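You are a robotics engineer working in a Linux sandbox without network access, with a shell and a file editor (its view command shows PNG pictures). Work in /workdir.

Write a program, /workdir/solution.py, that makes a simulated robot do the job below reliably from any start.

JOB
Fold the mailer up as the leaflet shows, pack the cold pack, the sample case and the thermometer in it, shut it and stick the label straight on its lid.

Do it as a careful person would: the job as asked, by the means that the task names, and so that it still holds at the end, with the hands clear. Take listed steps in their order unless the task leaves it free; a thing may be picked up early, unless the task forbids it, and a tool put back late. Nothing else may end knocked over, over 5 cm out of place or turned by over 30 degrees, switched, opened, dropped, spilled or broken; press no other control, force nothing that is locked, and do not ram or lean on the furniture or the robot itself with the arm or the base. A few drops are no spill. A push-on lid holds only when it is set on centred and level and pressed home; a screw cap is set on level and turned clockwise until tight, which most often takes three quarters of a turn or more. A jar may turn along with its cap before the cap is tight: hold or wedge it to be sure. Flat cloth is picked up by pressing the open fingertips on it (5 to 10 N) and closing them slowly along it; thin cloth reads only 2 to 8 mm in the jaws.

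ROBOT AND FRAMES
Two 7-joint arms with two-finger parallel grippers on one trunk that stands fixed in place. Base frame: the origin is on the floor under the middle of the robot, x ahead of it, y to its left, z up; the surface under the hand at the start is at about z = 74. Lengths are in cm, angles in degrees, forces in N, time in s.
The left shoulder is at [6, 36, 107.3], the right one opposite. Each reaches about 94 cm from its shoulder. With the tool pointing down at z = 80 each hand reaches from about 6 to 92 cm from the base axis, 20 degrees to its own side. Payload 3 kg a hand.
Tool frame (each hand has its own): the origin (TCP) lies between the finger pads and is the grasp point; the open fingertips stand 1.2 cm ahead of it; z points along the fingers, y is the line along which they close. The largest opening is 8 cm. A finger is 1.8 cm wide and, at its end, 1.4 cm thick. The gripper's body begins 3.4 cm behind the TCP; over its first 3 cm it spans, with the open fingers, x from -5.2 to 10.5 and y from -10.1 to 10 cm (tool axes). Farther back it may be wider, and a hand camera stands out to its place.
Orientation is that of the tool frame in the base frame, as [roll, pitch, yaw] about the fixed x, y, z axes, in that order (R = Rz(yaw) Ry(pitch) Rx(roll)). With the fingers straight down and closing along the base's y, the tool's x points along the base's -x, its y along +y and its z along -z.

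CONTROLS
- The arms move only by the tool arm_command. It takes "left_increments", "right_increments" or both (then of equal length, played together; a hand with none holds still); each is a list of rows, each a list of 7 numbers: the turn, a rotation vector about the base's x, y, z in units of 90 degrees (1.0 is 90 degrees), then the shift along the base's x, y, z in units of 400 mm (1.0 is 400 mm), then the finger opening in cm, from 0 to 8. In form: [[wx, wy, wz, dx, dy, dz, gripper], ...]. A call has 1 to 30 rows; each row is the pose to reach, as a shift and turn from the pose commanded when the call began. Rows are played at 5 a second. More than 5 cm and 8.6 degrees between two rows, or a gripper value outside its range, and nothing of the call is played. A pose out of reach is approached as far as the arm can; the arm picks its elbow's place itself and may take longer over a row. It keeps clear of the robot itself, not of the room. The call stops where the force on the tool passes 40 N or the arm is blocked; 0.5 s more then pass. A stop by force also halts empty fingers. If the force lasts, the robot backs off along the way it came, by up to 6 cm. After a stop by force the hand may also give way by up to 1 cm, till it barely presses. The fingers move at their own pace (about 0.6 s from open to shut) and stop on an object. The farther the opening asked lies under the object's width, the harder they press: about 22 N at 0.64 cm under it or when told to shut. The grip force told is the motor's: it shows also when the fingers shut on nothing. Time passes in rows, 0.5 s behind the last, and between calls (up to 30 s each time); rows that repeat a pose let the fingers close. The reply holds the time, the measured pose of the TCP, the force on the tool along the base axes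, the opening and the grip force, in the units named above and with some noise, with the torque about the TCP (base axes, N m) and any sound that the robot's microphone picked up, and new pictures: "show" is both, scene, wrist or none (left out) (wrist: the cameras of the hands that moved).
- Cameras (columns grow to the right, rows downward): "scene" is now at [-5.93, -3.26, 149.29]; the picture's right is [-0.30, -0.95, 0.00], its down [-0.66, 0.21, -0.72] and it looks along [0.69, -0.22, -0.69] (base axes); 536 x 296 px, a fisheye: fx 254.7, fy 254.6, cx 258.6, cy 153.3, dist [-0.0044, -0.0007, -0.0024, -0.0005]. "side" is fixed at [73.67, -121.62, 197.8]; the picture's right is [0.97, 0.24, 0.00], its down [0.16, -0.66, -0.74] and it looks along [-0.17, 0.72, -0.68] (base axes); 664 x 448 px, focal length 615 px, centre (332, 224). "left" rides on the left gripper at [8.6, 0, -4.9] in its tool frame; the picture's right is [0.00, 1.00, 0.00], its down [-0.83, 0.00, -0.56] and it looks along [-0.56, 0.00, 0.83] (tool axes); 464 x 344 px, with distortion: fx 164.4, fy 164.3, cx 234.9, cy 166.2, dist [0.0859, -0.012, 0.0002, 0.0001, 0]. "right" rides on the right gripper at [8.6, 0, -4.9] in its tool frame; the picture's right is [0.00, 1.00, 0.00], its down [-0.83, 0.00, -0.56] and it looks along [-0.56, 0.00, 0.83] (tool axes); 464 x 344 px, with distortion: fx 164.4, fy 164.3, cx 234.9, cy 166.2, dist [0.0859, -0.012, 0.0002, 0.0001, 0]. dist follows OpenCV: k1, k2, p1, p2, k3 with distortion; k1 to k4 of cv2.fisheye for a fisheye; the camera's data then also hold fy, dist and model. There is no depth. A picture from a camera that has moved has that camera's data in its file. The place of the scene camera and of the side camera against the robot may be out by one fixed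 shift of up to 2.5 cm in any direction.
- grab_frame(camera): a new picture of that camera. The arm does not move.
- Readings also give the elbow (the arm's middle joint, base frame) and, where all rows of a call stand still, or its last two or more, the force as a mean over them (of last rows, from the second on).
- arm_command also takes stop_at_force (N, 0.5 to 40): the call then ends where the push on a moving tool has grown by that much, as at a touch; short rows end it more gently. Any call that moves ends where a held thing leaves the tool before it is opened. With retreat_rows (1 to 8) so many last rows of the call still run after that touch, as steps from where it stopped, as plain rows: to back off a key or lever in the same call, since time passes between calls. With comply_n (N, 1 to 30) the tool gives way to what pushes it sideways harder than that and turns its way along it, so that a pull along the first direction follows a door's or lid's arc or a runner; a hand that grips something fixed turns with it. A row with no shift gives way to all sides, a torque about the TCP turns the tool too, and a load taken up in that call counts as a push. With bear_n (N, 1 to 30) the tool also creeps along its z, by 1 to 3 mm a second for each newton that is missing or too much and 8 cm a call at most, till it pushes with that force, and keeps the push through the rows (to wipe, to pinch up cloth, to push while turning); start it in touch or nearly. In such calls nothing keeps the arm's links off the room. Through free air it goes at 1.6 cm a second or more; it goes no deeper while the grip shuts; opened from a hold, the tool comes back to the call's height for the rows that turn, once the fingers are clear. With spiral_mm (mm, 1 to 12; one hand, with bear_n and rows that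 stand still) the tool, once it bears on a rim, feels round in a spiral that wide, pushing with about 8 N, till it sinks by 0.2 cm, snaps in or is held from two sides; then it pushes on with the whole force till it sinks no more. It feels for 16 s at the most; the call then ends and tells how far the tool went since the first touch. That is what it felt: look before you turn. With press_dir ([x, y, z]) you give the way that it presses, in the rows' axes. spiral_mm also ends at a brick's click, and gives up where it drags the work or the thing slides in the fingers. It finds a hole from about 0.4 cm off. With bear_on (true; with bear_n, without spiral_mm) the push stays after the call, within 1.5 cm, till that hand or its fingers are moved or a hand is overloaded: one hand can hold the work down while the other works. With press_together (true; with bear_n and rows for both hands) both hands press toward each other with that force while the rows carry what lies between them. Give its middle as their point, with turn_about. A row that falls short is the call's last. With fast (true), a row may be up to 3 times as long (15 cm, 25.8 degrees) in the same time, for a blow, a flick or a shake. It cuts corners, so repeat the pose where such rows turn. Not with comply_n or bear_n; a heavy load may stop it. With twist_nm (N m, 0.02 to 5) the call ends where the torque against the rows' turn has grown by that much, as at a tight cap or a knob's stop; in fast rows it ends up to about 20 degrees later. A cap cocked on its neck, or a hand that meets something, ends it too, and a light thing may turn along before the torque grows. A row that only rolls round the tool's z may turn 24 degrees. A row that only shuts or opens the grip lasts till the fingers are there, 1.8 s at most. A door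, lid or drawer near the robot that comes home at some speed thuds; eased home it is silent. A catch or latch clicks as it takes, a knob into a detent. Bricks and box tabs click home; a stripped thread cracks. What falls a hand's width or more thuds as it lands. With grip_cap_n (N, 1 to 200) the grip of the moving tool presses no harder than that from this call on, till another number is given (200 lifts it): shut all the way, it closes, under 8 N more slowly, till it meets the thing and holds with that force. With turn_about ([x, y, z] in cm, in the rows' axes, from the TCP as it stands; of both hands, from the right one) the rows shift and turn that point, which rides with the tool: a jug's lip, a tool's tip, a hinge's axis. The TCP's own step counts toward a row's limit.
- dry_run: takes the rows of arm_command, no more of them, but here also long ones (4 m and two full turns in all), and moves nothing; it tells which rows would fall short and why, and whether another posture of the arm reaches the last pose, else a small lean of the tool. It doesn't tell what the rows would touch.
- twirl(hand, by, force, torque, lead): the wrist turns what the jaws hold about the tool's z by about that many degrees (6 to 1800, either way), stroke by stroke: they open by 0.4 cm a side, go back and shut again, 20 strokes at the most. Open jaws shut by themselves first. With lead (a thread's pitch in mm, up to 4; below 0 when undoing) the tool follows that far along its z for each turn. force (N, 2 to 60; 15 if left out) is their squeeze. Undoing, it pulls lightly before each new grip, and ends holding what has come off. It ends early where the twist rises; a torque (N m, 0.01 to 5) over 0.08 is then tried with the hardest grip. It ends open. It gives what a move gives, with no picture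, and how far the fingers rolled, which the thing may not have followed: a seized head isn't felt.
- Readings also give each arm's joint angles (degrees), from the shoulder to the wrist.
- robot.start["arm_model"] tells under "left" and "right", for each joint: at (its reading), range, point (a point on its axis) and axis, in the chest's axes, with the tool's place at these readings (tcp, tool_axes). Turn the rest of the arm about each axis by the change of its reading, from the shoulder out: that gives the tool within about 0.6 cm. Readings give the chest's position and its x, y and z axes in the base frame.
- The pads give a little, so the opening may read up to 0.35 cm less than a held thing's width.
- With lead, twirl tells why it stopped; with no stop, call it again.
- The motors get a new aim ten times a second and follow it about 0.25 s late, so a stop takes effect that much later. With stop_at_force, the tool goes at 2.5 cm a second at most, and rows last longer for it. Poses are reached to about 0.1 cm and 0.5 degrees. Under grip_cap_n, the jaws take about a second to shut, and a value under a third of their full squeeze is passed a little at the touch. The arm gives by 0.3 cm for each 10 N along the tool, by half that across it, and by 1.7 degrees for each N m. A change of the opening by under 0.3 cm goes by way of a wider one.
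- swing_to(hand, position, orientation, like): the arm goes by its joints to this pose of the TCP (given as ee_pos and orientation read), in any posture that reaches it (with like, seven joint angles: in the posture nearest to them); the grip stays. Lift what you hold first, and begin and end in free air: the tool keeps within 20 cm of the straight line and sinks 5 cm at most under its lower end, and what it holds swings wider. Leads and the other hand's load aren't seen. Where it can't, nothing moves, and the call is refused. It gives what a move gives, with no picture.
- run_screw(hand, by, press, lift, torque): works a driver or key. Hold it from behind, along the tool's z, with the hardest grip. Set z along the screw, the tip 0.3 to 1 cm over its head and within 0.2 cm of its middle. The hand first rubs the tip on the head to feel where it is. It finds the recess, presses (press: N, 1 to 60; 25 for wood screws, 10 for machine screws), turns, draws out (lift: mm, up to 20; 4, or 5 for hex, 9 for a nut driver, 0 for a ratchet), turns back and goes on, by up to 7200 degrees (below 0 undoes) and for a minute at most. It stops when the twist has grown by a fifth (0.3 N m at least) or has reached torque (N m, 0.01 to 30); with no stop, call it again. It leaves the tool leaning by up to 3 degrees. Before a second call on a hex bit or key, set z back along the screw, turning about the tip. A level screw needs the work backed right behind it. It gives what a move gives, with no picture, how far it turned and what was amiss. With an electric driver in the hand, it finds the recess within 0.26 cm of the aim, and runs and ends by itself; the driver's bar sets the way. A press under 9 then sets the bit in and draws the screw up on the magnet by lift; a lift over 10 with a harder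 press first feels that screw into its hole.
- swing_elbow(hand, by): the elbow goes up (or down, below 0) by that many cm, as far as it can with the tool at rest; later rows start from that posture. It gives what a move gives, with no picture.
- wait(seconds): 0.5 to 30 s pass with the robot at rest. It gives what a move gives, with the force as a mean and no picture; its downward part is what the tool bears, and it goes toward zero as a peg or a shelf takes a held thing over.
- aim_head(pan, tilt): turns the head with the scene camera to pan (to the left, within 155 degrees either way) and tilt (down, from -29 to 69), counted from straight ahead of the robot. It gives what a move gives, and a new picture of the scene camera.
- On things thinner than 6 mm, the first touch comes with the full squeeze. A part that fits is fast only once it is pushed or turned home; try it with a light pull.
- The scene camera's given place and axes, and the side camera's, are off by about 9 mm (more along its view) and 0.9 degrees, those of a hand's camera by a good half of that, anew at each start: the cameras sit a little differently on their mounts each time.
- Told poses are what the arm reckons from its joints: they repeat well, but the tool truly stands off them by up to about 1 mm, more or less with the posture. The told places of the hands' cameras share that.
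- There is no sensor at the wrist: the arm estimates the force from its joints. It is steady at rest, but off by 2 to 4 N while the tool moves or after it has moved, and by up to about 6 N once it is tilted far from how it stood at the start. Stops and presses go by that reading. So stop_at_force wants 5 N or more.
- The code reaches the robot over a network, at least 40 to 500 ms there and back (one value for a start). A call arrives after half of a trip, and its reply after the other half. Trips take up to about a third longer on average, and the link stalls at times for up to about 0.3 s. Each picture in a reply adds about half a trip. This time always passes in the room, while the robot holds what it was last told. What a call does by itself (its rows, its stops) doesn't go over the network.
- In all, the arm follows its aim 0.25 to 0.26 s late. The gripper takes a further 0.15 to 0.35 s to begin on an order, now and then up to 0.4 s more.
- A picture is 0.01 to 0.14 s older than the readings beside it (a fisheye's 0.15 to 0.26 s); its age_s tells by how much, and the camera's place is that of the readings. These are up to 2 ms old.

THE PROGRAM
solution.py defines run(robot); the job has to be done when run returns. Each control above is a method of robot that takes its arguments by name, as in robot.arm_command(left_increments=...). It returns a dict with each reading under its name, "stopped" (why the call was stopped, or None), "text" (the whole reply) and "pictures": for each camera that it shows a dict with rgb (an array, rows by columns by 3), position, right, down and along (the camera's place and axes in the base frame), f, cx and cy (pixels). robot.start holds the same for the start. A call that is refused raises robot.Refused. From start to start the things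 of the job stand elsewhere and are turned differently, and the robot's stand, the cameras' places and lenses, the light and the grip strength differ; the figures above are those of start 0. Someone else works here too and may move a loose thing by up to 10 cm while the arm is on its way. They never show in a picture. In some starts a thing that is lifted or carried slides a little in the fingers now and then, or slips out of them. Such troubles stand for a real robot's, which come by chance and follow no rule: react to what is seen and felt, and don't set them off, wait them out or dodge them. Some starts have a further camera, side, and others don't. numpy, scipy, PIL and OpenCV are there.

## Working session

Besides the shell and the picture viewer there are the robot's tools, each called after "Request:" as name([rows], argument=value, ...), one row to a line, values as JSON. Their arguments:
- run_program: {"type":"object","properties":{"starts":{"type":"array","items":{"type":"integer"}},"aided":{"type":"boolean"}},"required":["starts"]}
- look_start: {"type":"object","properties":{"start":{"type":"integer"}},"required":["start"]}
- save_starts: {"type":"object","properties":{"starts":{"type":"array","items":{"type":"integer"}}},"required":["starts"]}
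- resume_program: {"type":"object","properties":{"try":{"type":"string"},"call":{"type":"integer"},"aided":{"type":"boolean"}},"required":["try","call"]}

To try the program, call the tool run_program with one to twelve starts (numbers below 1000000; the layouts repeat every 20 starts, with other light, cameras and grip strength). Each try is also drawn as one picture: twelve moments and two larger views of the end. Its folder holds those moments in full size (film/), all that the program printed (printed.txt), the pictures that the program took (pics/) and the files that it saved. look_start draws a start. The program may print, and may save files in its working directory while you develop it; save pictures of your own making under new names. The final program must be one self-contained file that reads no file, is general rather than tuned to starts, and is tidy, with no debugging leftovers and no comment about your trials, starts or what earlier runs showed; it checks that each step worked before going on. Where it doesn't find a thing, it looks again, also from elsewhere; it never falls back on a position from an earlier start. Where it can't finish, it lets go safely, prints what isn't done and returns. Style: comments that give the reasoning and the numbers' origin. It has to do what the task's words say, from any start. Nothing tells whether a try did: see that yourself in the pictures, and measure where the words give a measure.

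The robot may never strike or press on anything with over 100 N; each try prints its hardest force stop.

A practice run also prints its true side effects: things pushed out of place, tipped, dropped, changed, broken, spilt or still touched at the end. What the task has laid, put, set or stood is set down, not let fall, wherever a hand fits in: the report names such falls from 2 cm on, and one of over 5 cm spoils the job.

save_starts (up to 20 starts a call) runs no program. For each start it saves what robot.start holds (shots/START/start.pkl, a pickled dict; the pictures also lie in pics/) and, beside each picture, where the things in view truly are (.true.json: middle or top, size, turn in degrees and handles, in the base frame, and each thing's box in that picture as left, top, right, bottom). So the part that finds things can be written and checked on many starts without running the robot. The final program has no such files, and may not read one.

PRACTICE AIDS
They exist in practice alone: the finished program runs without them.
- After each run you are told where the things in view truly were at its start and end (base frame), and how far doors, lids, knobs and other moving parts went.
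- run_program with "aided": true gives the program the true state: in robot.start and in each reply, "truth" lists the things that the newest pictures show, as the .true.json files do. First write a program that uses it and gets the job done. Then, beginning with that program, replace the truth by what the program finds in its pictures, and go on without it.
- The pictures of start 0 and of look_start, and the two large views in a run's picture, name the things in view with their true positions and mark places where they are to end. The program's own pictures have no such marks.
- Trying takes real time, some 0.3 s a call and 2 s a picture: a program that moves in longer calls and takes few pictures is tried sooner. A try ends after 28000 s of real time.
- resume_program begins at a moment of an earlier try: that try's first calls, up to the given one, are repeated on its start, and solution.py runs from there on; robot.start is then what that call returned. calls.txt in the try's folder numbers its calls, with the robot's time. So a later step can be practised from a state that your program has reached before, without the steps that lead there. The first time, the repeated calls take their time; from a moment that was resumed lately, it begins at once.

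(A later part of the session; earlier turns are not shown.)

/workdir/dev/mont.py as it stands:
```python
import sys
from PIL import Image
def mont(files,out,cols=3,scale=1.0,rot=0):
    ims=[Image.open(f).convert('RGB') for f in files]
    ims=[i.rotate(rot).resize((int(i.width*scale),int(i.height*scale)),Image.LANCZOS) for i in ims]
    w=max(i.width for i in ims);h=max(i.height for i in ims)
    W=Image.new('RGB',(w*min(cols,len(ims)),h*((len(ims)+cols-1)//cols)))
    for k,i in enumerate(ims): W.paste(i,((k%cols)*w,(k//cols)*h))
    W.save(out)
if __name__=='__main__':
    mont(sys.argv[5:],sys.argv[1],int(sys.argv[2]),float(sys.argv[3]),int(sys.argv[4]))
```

View /workdir/pics/m.png

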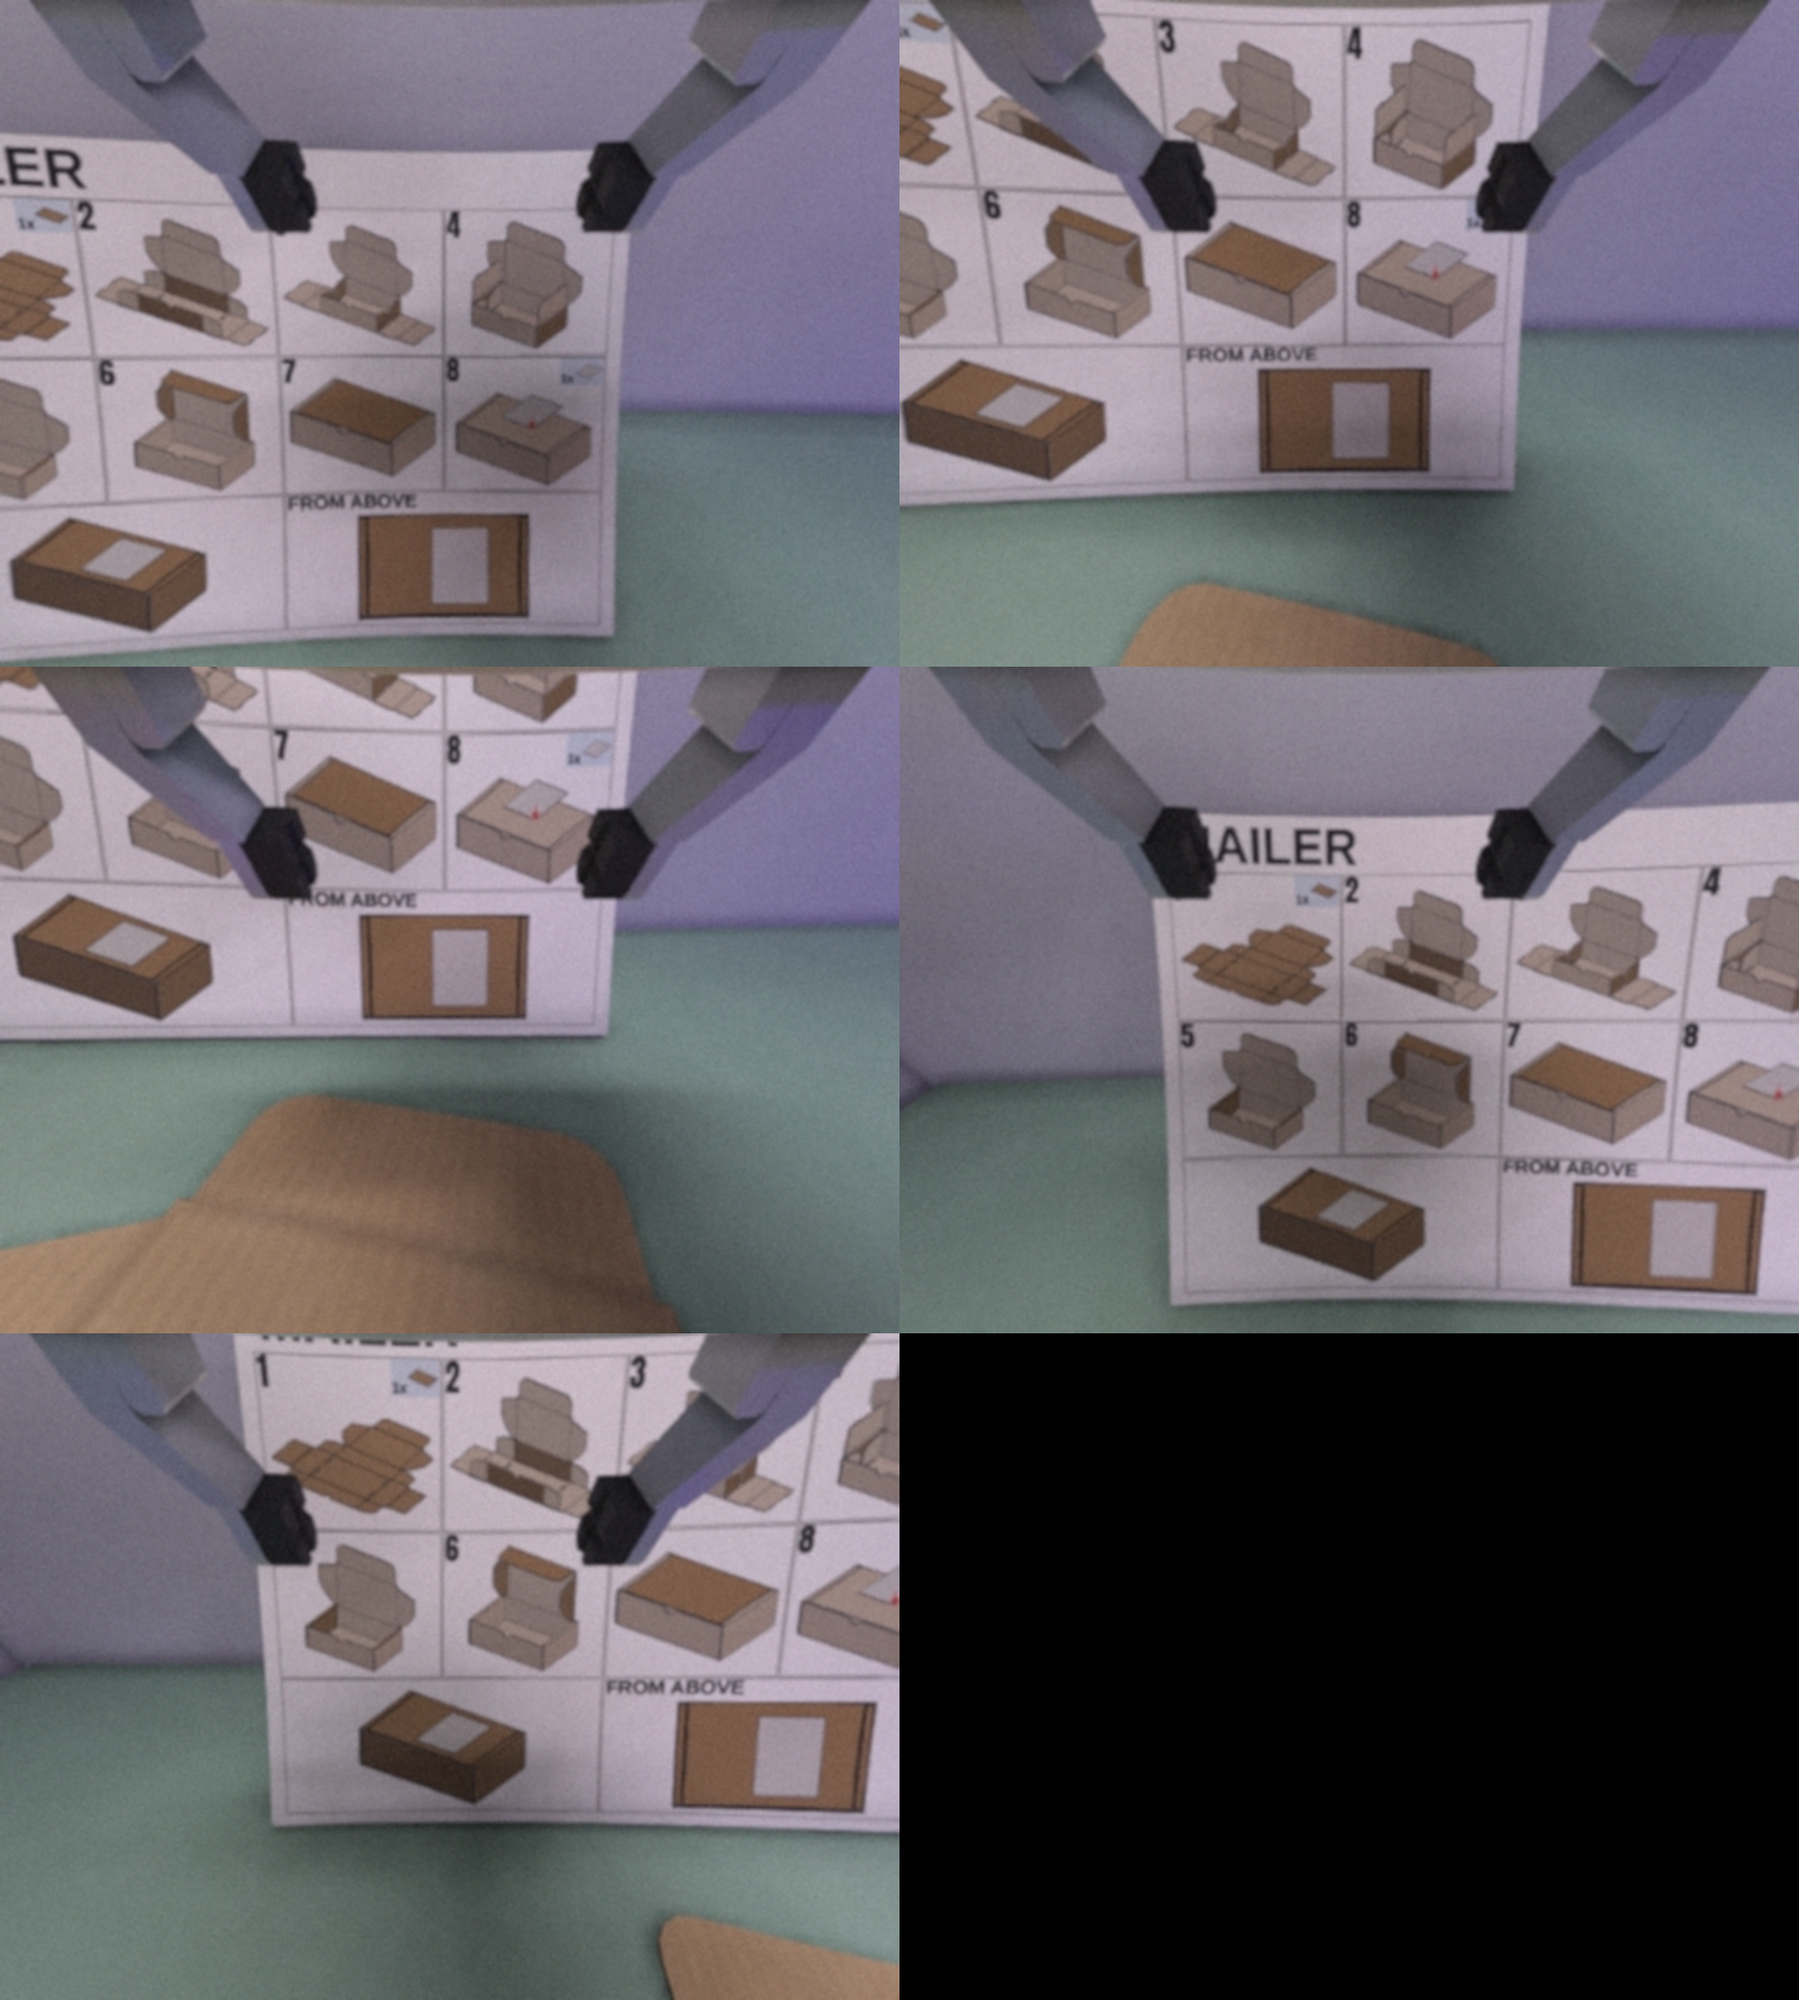

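```bash
cd /workdir; cat > dev/cam.py <<'EOF'
import numpy as np, json, cv2
from PIL import Image
def load(path):
    c=json.load(open(path[:-4]+'.json'))
    c={k:(np.array(v) if isinstance(v,list) else v) for k,v in c.items()}
    c['rgb']=np.array(Image.open(path).convert('RGB'))
    return c
def project(c,P):
    d=np.asarray(P,float)-c['position']
    X,Y,Z=d@c['right'],d@c['down'],d@c['along']
    ok=Z>1e-3
    Z=np.where(ok,Z,1e-3)
    x,y=X/Z,Y/Z
    m=c.get('model')
    if m=='fisheye':
        r=np.hypot(x,y)+1e-12;t=np.arctan(r);k=c['dist']
        s=t*(1+k[0]*t**2+k[1]*t**4+k[2]*t**6+k[3]*t**8)/r
        x,y=x*s,y*s
    elif m=='radial':
        k1,k2,p1,p2,k3=c['dist'];r2=x*x+y*y
        ok&=r2<4
        s=1+k1*r2+k2*r2**2+k3*r2**3
        x,y=x*s+2*p1*x*y+p2*(r2+2*x*x),y*s+p1*(r2+2*y*y)+2*p2*x*y
    u=c['f']*x+c['cx'];v=c.get('fy',c['f'])*y+c['cy']
    return np.where(ok,u,-1e4),np.where(ok,v,-1e4)
def ortho(c,org,yaw,xr,yr,z,res):
    xs=np.arange(xr[0],xr[1],res);ys=np.arange(yr[1],yr[0],-res)
    X,Y=np.meshgrid(xs,ys);a=np.radians(yaw)
    P=np.stack([org[0]+X*np.cos(a)-Y*np.sin(a),org[1]+X*np.sin(a)+Y*np.cos(a),X*0+z],-1)
    u,v=project(c,P)
    return cv2.remap(c['rgb'],u.astype('f4'),v.astype('f4'),cv2.INTER_CUBIC)
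EOF
python3 -c "
import sys;sys.path.insert(0,'dev')
from cam import *
import ast
a=np.radians(-100.7);R=np.array([[np.cos(a),np.sin(a)],[-np.sin(a),np.cos(a)]])
for l in open('runs/003_start7/printed.txt'):
    if l.startswith('{'):
        t=ast.literal_eval(l)
        if 'pivot' in t:
            f=lambda p:np.round(R@(np.array(p[:2])-[33.6,-3.47]),2)
            print(t['name'],'c',f(t['centre']),'p',f(t['pivot']),[f(h) for h in t.get('handles',[])])
ims=[]
for n in ['009','010']:
    c=load(f'runs/003_start7/pics/{n}_right.png')
    o=ortho(c,[33.6,-3.47],-100.7,(-26,26),(-15,34),74.3,0.05).copy()
    for x in range(-25,26,5): cv2.line(o,(int((x+26)*20),0),(int((x+26)*20),1000),(255,255,0),1) if x else None
    for y in range(-15,34,5): cv2.line(o,(0,int((34-y)*20)),(1100,int((34-y)*20)),(255,255,0) if y else (255,0,0),1)
    ims.append(o)
Image.fromarray(np.hstack(ims)).save('pics/m.png')
"
python3 dev/mont.py pics/m2.png 3 1.3 180 runs/003_start7/pics/{011,014,017,018,020}_right.png runs/003_start7/pics/023_left.png
```

```text
mailer tuck flap c [ 0.03 27.99] p [ 0.06 25.15] [array([ 0.05, 30.03])]
mailer lid c [ 0.02 18.93] p [ 0.07 12.73] []
mailer left lid wing c [-11.52  19.09] p [-9.13 18.83] [array([-13.72,  20.51])]
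mailer left inner wall c [-20.45   0.11] p [-17.29   0.09] [array([-22.78,   0.07])]
mailer right lid wing c [11.59 19.08] p [ 9.21 18.74] [array([13.88, 20.43])]
mailer left wall top c [-16.97   0.05] p [-16.68   0.1 ] []
mailer left outer wall c [-13.52   0.09] p [-10.36   0.08] []
mailer back wall c [0.05 9.58] p [0.04 6.42] []
mailer left front ear c [-12.96  -9.37] p [-10.07  -9.54] [array([-15.27,  -8.99])]
mailer left back ear c [-12.85   9.48] p [-9.95  9.72] [array([-15.23,   9.13])]
mailer right back ear c [12.9   9.46] p [10.02  9.63] [array([15.23,  8.98])]
mailer right outer wall c [13.46 -0.  ] p [1.031e+01 1.000e-02] []
mailer front wall c [-0.01 -9.47] p [-0.08 -6.43] []
mailer right wall top c [16.93 -0.06] p [ 1.662e+01 -1.000e-02] []
mailer right inner wall c [ 2.039e+01 -2.000e-02] p [17.33  0.02] [array([22.74, -0.08])]
mailer right front ear c [12.81 -9.49] p [ 9.89 -9.63] [array([15.17, -9.04])]
```

View /workdir/pics/m.png

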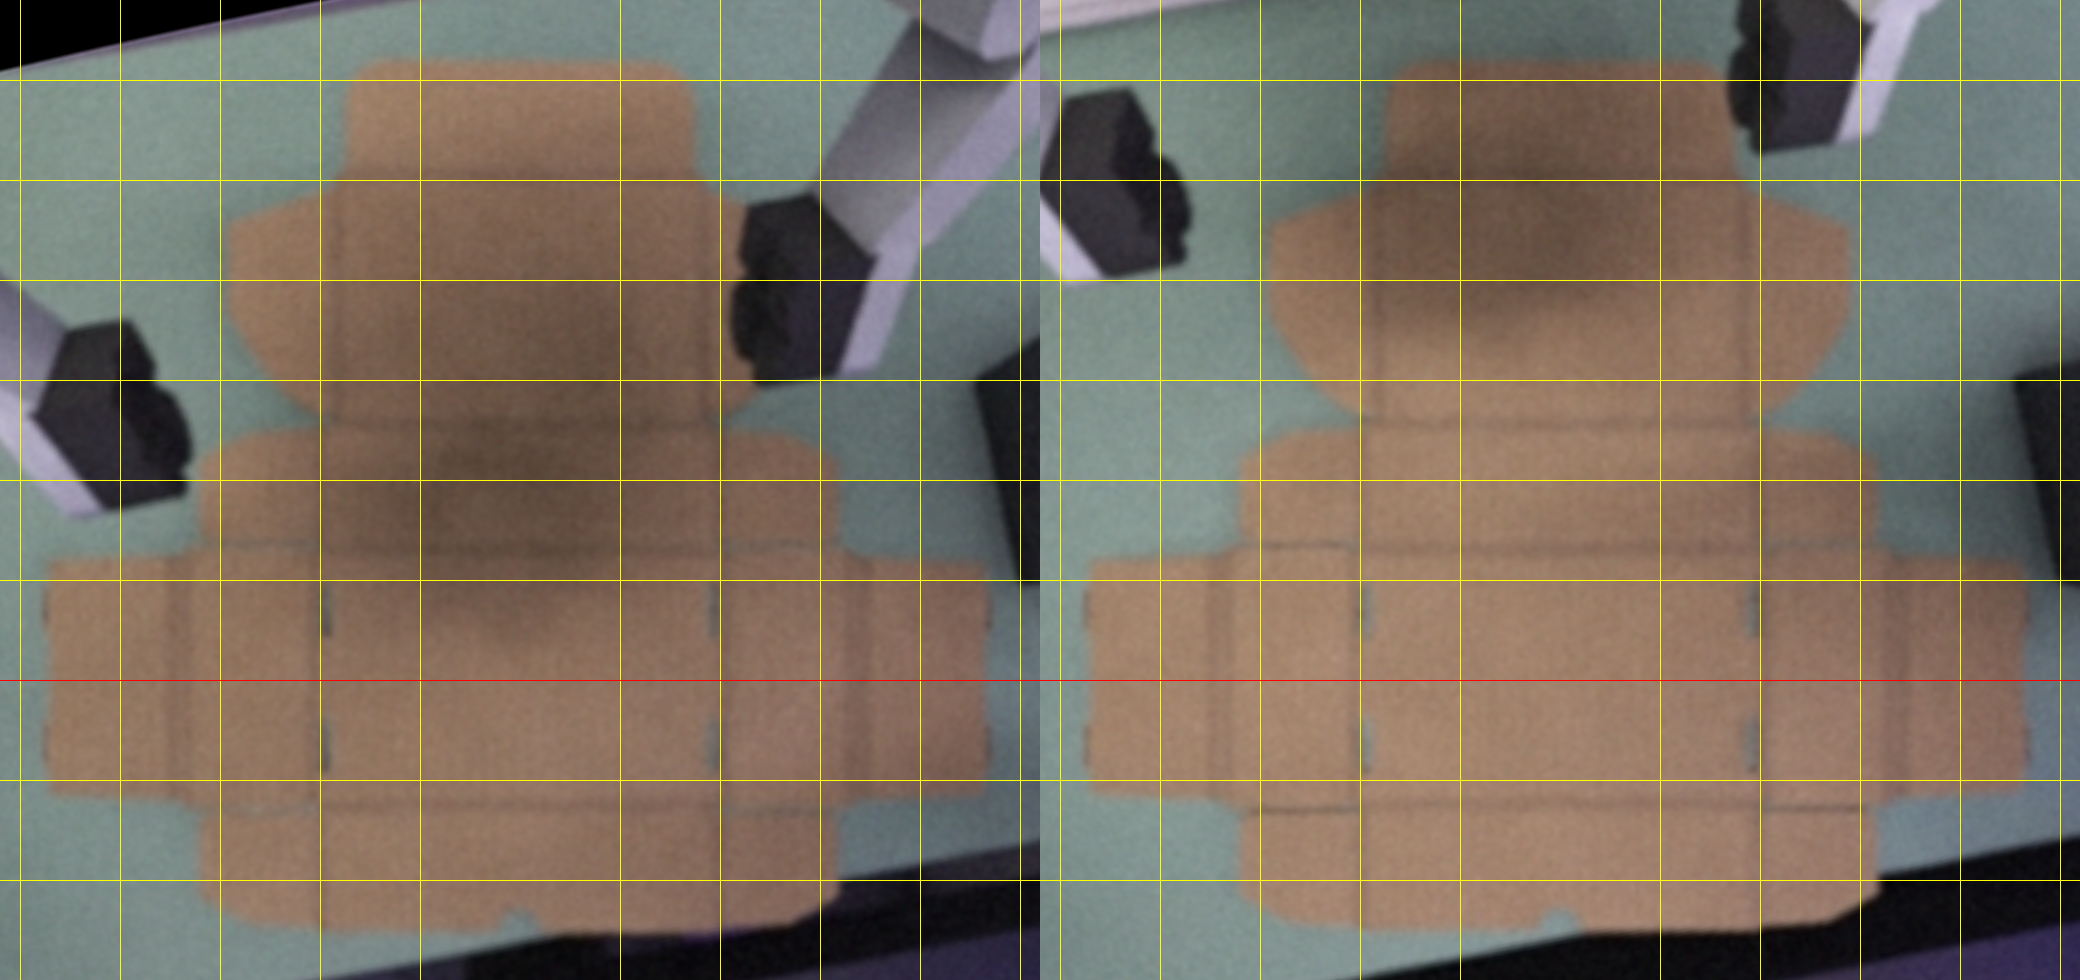

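View /workdir/pics/m2.png

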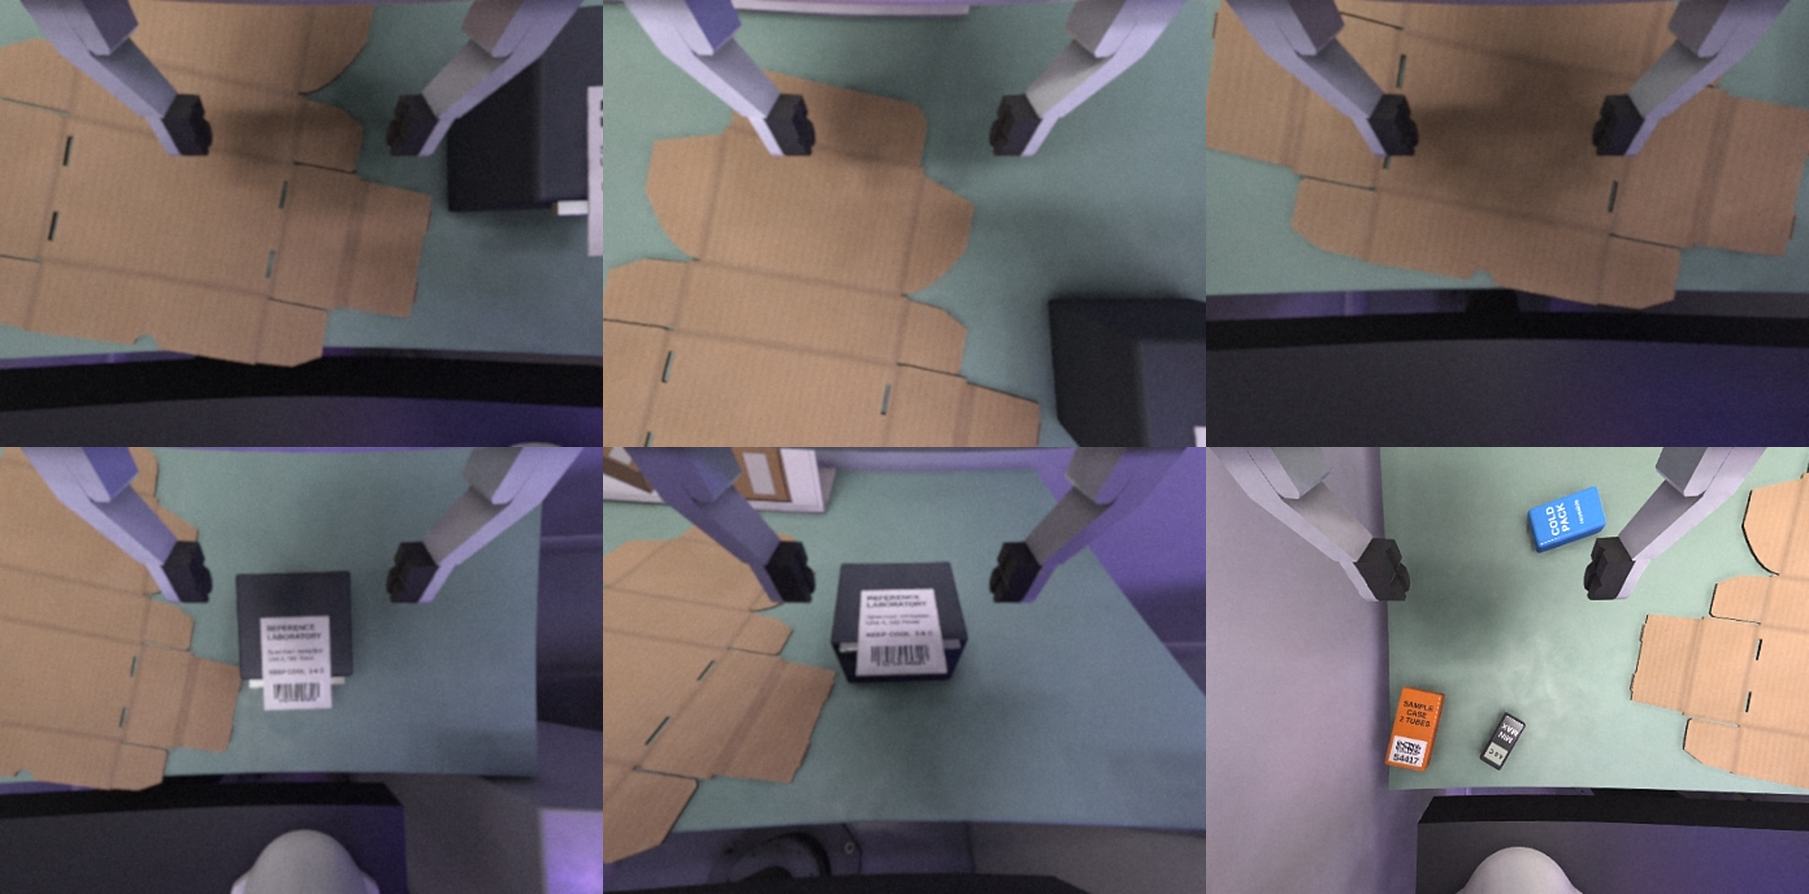

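```bash
cd /workdir
cat > dev/lib0.py <<'EOF'
import numpy as np, cv2
from scipy.spatial.transform import Rotation as Rot

HANDS=('left','right')
TIP=1.2
def rot(axis,deg):
    a=np.array(axis,float); return Rot.from_rotvec(a/np.linalg.norm(a)*np.radians(deg)).as_matrix()
def rotz(d): return rot([0,0,1],d)
def sind(a): return np.sin(np.radians(a))
def cosd(a): return np.cos(np.radians(a))
def hand_axes(az,lean=0.,side=0.):
    """camera toward azimuth az; lean>0 raises camera (fingers point toward az); side>0: fingers point toward az+90"""
    return rotz(az)@rot([1,0,0],side)@rot([0,1,0],-lean)@np.diag([1.,-1,-1])
class Frame:
    def __init__(s,x,y,yaw,z=74.0):
        s.o=np.array([x,y,z],float); s.yaw=yaw; s.R=rotz(yaw)
    def pt(s,p): return s.o+np.asarray(p,float)@s.R.T
    def inv(s,p): return (np.asarray(p,float)-s.o)@s.R
    def pose(s,tip,axes,grip=0.):
        R=s.R@axes
        return (s.pt(tip)-TIP*R[:,2],R,grip)
class Rig:
    def __init__(s,robot):
        s.robot=robot; s.last=robot.start; s.cmd={}; s.T={}
        for h in HANDS: s.sync(h,s.last[h+'_opening'] if s.last[h+'_grip_force']<3 else 0)
        s.note(robot.start)
    def note(s,r):
        s.new={t['name']:t for t in (r.get('truth') or [])}
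        s.T.update(s.new)
    def meas(s,h):
        return np.array(s.last[h+'_ee_pos'],float),Rot.from_euler('xyz',s.last[h+'_orientation'],degrees=True).as_matrix()
    def tip(s,h):
        p,R=s.meas(h); return p+TIP*R[:,2]
    def force(s,h): return np.array(s.last[h+'_contact_force'],float)
    def sync(s,h,g=None):
        p,R=s.meas(h); s.cmd[h]=(p,R,float(np.clip(s.cmd[h][2] if g is None else g,0,8)))
    def move(s,left=None,right=None,step=4.,turn=8.,hold=0,**opts):
        ways={h:(w if isinstance(w,list) else [w]) for h,w in zip(HANDS,(left,right)) if w is not None}
        n=max(len(w) for w in ways.values())
        ways={h:[s.cmd[h]]+w+[w[-1]]*(n-len(w)) for h,w in ways.items()}
        rows={h:[] for h in ways}
        for i in range(n):
            d={h:(w[i+1][0]-w[i][0],Rot.from_matrix(w[i+1][1]@w[i][1].T).as_rotvec()) for h,w in ways.items()}
            m=max(1,int(np.ceil(max(max(np.linalg.norm(a)/step,np.degrees(np.linalg.norm(b))/turn) for a,b in d.values())-1e-6)))
            for h,w in ways.items():
                for k in range(1,m+1):
                    rows[h].append((w[i][0]+d[h][0]*k/m,Rot.from_rotvec(d[h][1]*k/m).as_matrix()@w[i][1],w[i+1][2]))
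        for h in rows: rows[h]+= [rows[h][-1]]*hold
        N=len(next(iter(rows.values())))
        for a in range(0,N,30):
            args={}
            for h in rows:
                p0,R0,_=s.cmd[h]
                args[h+'_increments']=[[*(Rot.from_matrix(R@R0.T).as_rotvec(degrees=True)/90),*((p-p0)/40),float(g)] for p,R,g in rows[h][a:a+30]]
            s.last=s.robot.arm_command(**args,**opts)
            for h in rows: s.cmd[h]=rows[h][a:a+30][-1]
            extra=[l for l in s.last['text'].split('\n') if not l.startswith(('clock','left_','right_','chest','head pan','left joints allow','right joints allow'))]
            if extra: print('   TEXT',extra)
            for h in rows:
                e=np.linalg.norm(s.meas(h)[0]-s.cmd[h][0])
                if s.last['stopped'] or e>1.0:
                    print('   RESYNC',h,round(e,2),s.last['stopped']); s.sync(h)
            if s.last['stopped']: break
        return s.last
    def mailer(s):
        t=s.T['mailer']; return Frame(t['centre'][0],t['centre'][1],t['yaw'])
    def look(s,tag,*cams):
        seen={}
        for c in cams or ('side',):
            r=s.robot.grab_frame(camera=c); s.note(r); seen.update(s.new)
            s.k=getattr(s,'k',0)+1
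            cv2.imwrite(f'v{s.k:02d}_{tag}_{c}.png',r['pictures'][c]['rgb'][:,:,::-1])
        m=seen.get('mailer',{})
        ang=' '.join(''.join(w[0] for w in n.split()[1:]).upper()+f"={t['now']:.0f}" for n,t in sorted(seen.items()) if 'now' in t)
        print(f"[{tag}] t={s.last['clock']} M",m.get('centre'),m.get('yaw'),m.get('tilt'),ang)
    def say(s,tag,F):
        print(f'  ({tag})',' '.join(f"{h[0]}:{np.round(F.inv(s.tip(h)),2)} f{np.round(s.force(h)@F.R,1)} o{s.last[h+'_opening']}" for h in HANDS))
EOF
cat > dev/mk.sh <<'EOF'
#!/bin/bash
cd /workdir/dev; cat "$@" > ../solution.py
EOF
chmod +x dev/mk.sh
cat > dev/e1.py <<'EOF'
def run(robot):
    g=Rig(robot); B=Frame(0,0,0,0)
    # left camera looks along -y at the right hand
    L=B.pose([48,14,108],hand_axes(-90,100),8)
    g.move(left=B.pose([48,25,105],hand_axes(-90,30),8),right=B.pose([48,-12,104],hand_axes(180),0))
    print(g.last['left_joint angles'])
    g.move(left=B.pose([48,14,104],hand_axes(-90,85),8))
    print(g.last['left_joint angles'])
    g.look('a','left')
    g.move(right=B.pose([48,-2,104],hand_axes(270),0)); g.look('b','left')
    g.move(right=B.pose([48,8,106],hand_axes(270),0)); g.look('c','left')
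    g.move(right=B.pose([48,8,106],hand_axes(270),4),hold=3); g.look('d','left')
    g.move(right=B.pose([48,-2,104],hand_axes(270),0))
    g.move(right=B.pose([48,0,106],hand_axes(180),8)); g.look('e','left','side')
EOF
dev/mk.sh lib0.py e1.py
```

```text
(no output)
```

Request:
run_program(starts=[14], aided=true)

```text
start 14: the program ran to its end; ended at 20 s after 13 calls; force stops 0; side effects: none; picture: runs/004_start14/film.png
truly, at the start (base frame, cm): mailer middle [47.9, 1.3, 74.1], turned -91.0 degrees; cold pack middle [53.4, 35.4, 74.9], turned -168.0 degrees; mailer inside top [48.3, 1.3, 74.3], turned -91.0 degrees; sample case middle [60.3, 22.5, 75.0], turned -105.0 degrees; thermometer middle [62.5, 43.3, 74.8], turned 110.0 degrees; label middle [47.3, -37.3, 81.5], turned -74.0 degrees; mailer left inner wall middle [48.4, 21.7, 74.1], turned to 0.0 degrees (shut 90.0, open 0.0); mailer right back ear middle [57.0, -11.8, 74.1], turned to 0.0 degrees (shut 90.0, open 0.0); mailer left wall top middle [48.3, 18.3, 74.1], turned to 0.0 degrees (shut 90.0, open 0.0); mailer right outer wall middle [47.5, -12.2, 74.1], turned to 0.0 degrees (shut 90.0, open 0.0); mailer right wall top middle [47.4, -15.7, 74.1], turned to 0.0 degrees (shut 90.0, open 0.0); mailer right lid wing middle [66.7, -10.7, 74.1], turned to 0.0 degrees (shut 90.0, open 0.0); mailer right inner wall middle [47.4, -19.1, 74.1], turned to 0.0 degrees (shut 90.0, open 0.0); mailer back wall middle [57.4, 1.1, 74.1], turned to -0.0 degrees (shut 90.0, open 0.0); mailer left outer wall middle [48.2, 14.8, 74.1], turned to 0.0 degrees (shut 90.0, open 0.0); mailer lid middle [66.8, 0.8, 74.1], turned to -0.0 degrees (shut 90.0, open 0.0)
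truly, at the end (base frame, cm): mailer middle [47.9, 1.3, 74.1], turned -91.0 degrees; cold pack middle [53.4, 35.4, 74.9], turned -168.0 degrees; mailer inside top [48.3, 1.3, 74.3], turned -91.0 degrees; sample case middle [60.3, 22.5, 75.0], turned -105.0 degrees; thermometer middle [62.5, 43.3, 74.8], turned 110.0 degrees; label middle [47.3, -37.3, 81.5], turned -74.0 degrees; mailer left outer wall middle [48.2, 14.8, 74.1], turned to 0.0 degrees (shut 90.0, open 0.0); mailer left wall top middle [48.3, 18.3, 74.1], turned to 0.0 degrees (shut 90.0, open 0.0); mailer left inner wall middle [48.4, 21.7, 74.1], turned to 0.0 degrees (shut 90.0, open 0.0); mailer left front ear middle [38.8, 14.4, 74.1], turned to -0.0 degrees (shut 90.0, open 0.0); mailer left back ear middle [57.6, 13.9, 74.1], turned to 0.0 degrees (shut 90.0, open 0.0); mailer front wall middle [38.4, 1.5, 74.1], turned to 0.0 degrees (shut 90.0, open 0.0); mailer back wall middle [57.4, 1.1, 74.1], turned to -0.0 degrees (shut 90.0, open 0.0); mailer right outer wall middle [47.5, -12.2, 74.1], turned to 0.0 degrees (shut 90.0, open 0.0); mailer left lid wing middle [67.2, 12.4, 74.1], turned to 0.0 degrees (shut 90.0, open 0.0); mailer right back ear middle [57.0, -11.8, 74.1], turned to 0.0 degrees (shut 90.0, open 0.0)
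truly, parts that move: mailer left inner wall turns from 90 (shut) to 0 (open) degrees: 0 at the start, 0 to 0 on the way, 0 at the end; mailer right back ear turns from 90 (shut) to 0 (open) degrees: 0 at the start, 0 to 0 on the way, 0 at the end; mailer left wall top turns from 90 (shut) to 0 (open) degrees: 0 at the start, 0 to 0 on the way, 0 at the end; mailer right outer wall turns from 90 (shut) to 0 (open) degrees: 0 at the start, 0 to 0 on the way, 0 at the end; mailer right wall top turns from 90 (shut) to 0 (open) degrees: 0 at the start, 0 to 0 on the way, 0 at the end; mailer right lid wing turns from 90 (shut) to 0 (open) degrees: 0 at the start, 0 to 0 on the way, 0 at the end; mailer right inner wall turns from 90 (shut) to 0 (open) degrees: 0 at the start, 0 to 0 on the way, 0 at the end; mailer back wall turns from 90 (shut) to 0 (open) degrees: -0 at the start, -0 to -0 on the way, -0 at the end
[-0.9, -19.6, 4.0, 143.4, 37.0, 60.4, 73.2]
[6.5, -1.4, -5.3, 145.1, 87.8, 85.2, 36.1]
[a] t=5.2 M [47.9, 1.3, 74.1] -91.0 0 LBE=0 LFE=-0 LIW=0 LOW=0 LWT=0 RBE=0 RFE=-0 RIW=0 ROW=0 RWT=0
[b] t=8.6 M [47.9, 1.3, 74.1] -91.0 0 BW=-0 FW=0 LBE=0 LFE=-0 LIW=0 LOW=0 LWT=0 RBE=0 RFE=-0 ROW=0
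[c] t=10.3 M [47.9, 1.3, 74.1] -91.0 0 BW=-0 FW=0 LBE=0 LFE=-0 LIW=0 LLW=0 LOW=0 LWT=0 L=-0 ROW=0
[d] t=12.5 M [47.9, 1.3, 74.1] -91.0 0 BW=-0 FW=0 LBE=0 LFE=-0 LIW=0 LLW=0 LOW=0 LWT=0 L=-0 ROW=0
[e] t=18.8 M [47.9, 1.3, 74.1] -91.0 0 BW=-0 FW=0 LBE=0 LFE=-0 LIW=0 LLW=0 LOW=0 LWT=0 RBE=0 ROW=0
```

```bash
cd /workdir; ls runs/004_start14 runs/004_start14/pics | grep png | tr '\n' ' '; python3 -c "
import sys,glob;sys.path.insert(0,'dev')
from cam import *
fs=sorted(glob.glob('runs/004_start14/pics/*_left.png'))[1:]
ims=[]
for f,tip,half,zr in zip(fs,[[48,-12,104],[48,-2,104],[48,8,106],[48,8,106],[48,0,106]],[16,13,4,4,13],[(-2,30),(-2,24),(-1,7),(-1,7),(-2,24)]):
    c=load(f);res=2*half/620
    X,Z=np.meshgrid((np.arange(620))*res-half,zr[1]-np.arange(620)*res)
    u,v=project(c,np.stack([tip[0]+X,X*0+tip[1],tip[2]+Z],-1))
    o=cv2.remap(c['rgb'],u.astype('f4'),v.astype('f4'),cv2.INTER_CUBIC)
    st=1 if half<5 else 2
    o2=o.copy()
    for x in range(-20,21,st): cv2.line(o2,(int((x+half)/res),0),(int((x+half)/res),620),(255,255,0) if x else (255,0,0),1)
    for z in range(-2,31,st): cv2.line(o2,(0,int((zr[1]-z)/res)),(620,int((zr[1]-z)/res)),(255,255,0) if z%10 else (255,0,0),1)
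    ims.append((o*.65+o2*.35).astype('u1'))
ims.append(cv2.resize(load(sorted(glob.glob('runs/004_start14/pics/*_side.png'))[-1])['rgb'][:400,130:530],(620,620)))
Image.fromarray(np.vstack([np.hstack(ims[:3]),np.hstack(ims[3:])])).save('pics/m.png')
"
```

```text
film.png v01_a_left.png v02_b_left.png v03_c_left.png v04_d_left.png v05_e_left.png v06_e_side.png 000_left.png 000_right.png 000_scene.png 000_side.png 004_left.png 006_left.png 009_left.png 011_left.png 015_left.png 016_side.png 
```

View /workdir/pics/m.png

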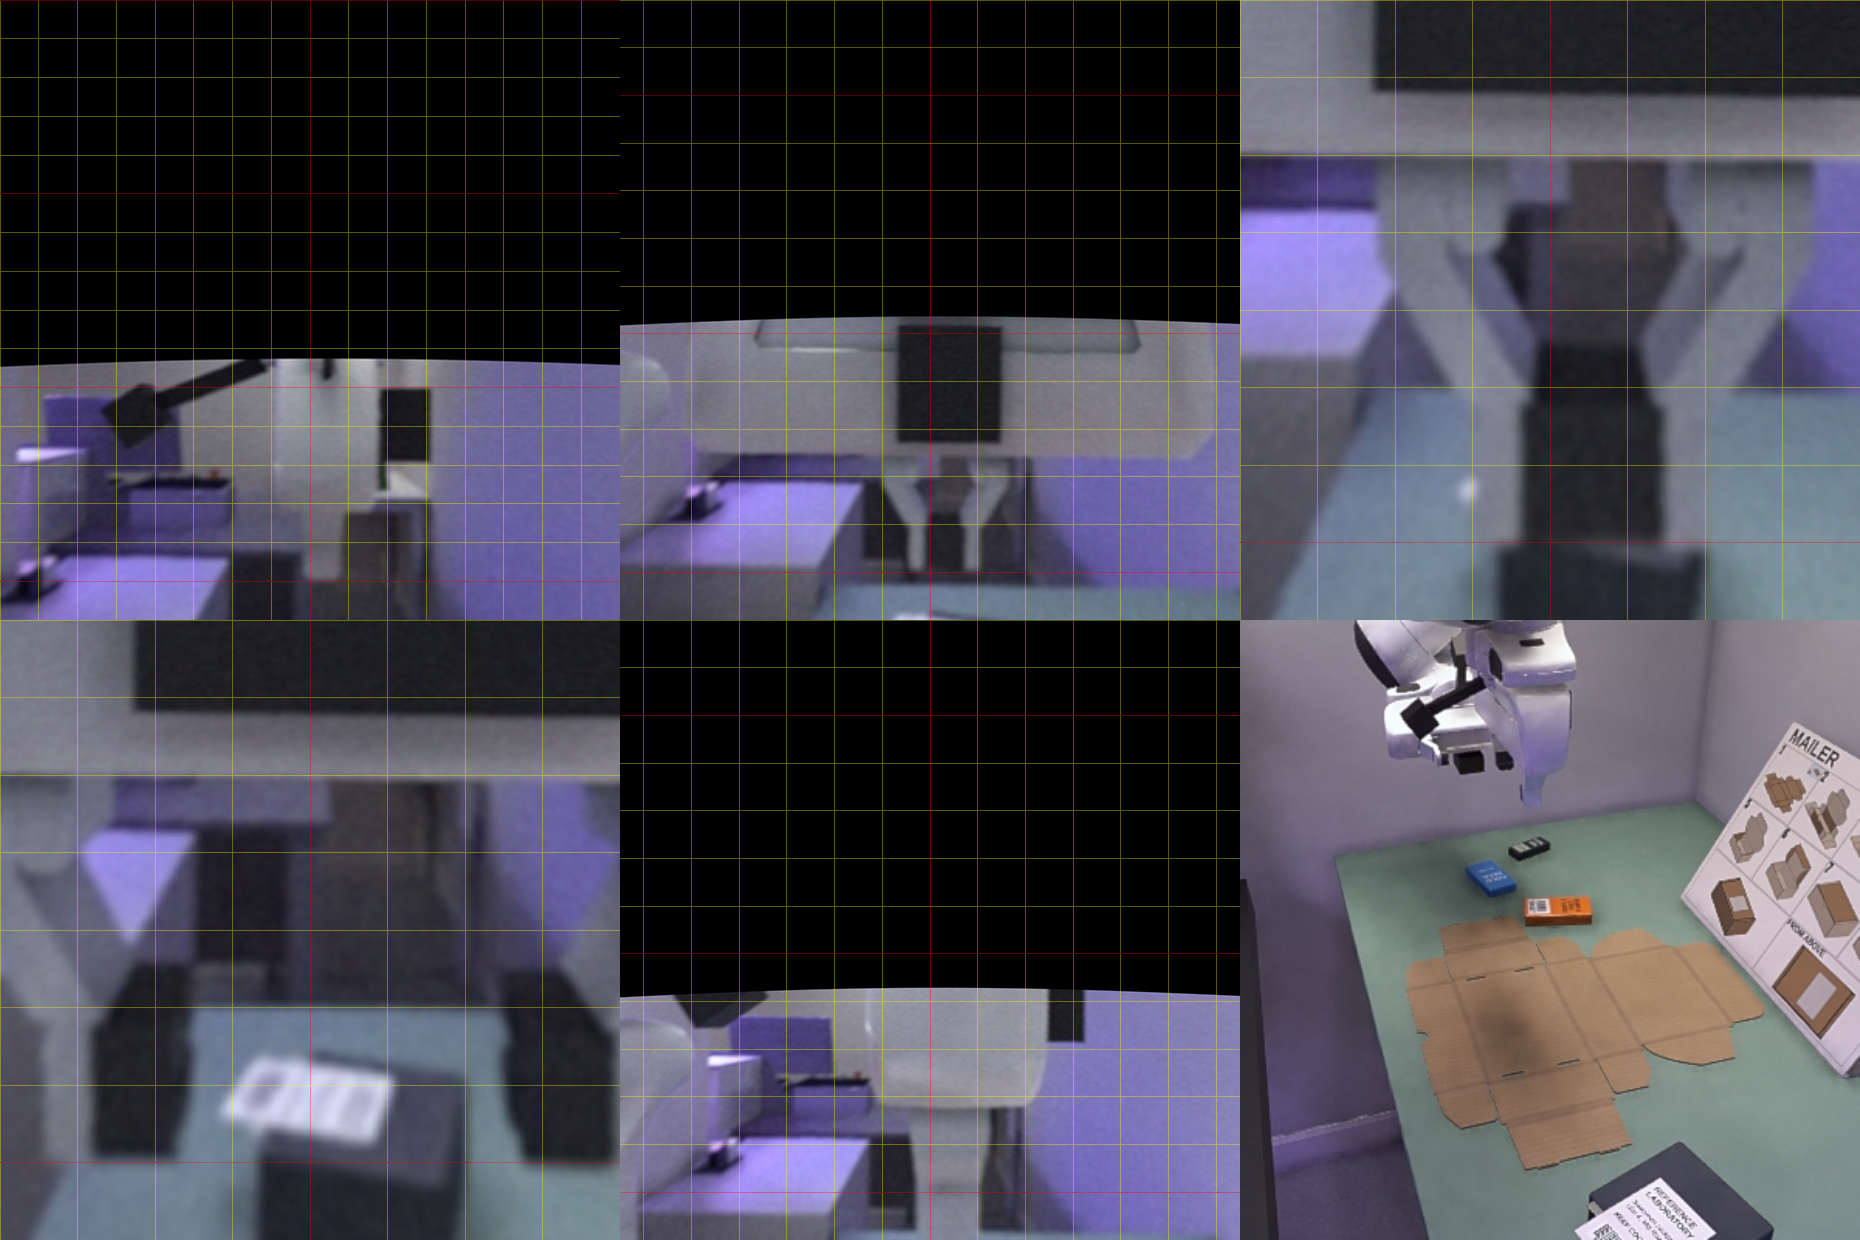

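```bash
cd /workdir
cat > dev/e2.py <<'EOF'
def run(robot):
    g=Rig(robot); F=g.mailer()
    AL=hand_axes(90,0,-10); AR=hand_axes(0,0,0)
    g.move(left=[F.pose([-25,0,25],hand_axes(180)),F.pose([-9,2,3],AL)],right=[F.pose([15,-5,25],hand_axes(-45)),F.pose([7,-15,3],AR)])
    g.say('above',F)
    g.move(left=F.pose([-9,2,-0.5],AL),stop_at_force=6,step=.25); g.say('hold',F)
    g.move(right=F.pose([7,-15,-0.5],AR),stop_at_force=6,step=.25); g.say('table',F)
    z0=F.inv(g.tip('right'))[2]
    g.move(right=F.pose([7,-15,0.08],AR)); g.say('hover',F)
    for v in (-14.2,-14.0,-13.9,-13.8):
        g.move(right=F.pose([7,v,0.08],AR)); g.say('edge',F)
    def P(th,back=0):
        if th<=90:
            v=-6.4-6.15*cosd(th)-.15*sind(th)+0.15*cosd(th); z=.15+6.15*sind(th)-.07-1.2*th/90
        else:
            r=5.0; v=-6.4-r*cosd(th)-.15*sind(th); z=.15+r*sind(th)-.15*cosd(th)
        return F.pose([7,v-1.4-back,z],AR)
    a=0
    for b in (15,30,60,90,120,145):
        g.move(right=[P(t) for t in np.arange(a+5,b+1,5)],hold=3); g.say(f'at{b}',F); g.look(f'at{b}','right')
        if b>=60:
            g.move(right=[P(t) for t in np.arange(b,89,-10)]+[P(min(b,90),5)],hold=3); g.say('rel',F); g.look(f'rel{b}','right')
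            a=min(b,90)
        else: a=b
    robot.wait(seconds=20); g.look('later','right','side')
EOF
dev/mk.sh lib0.py e2.py
```

```text
(no output)
```

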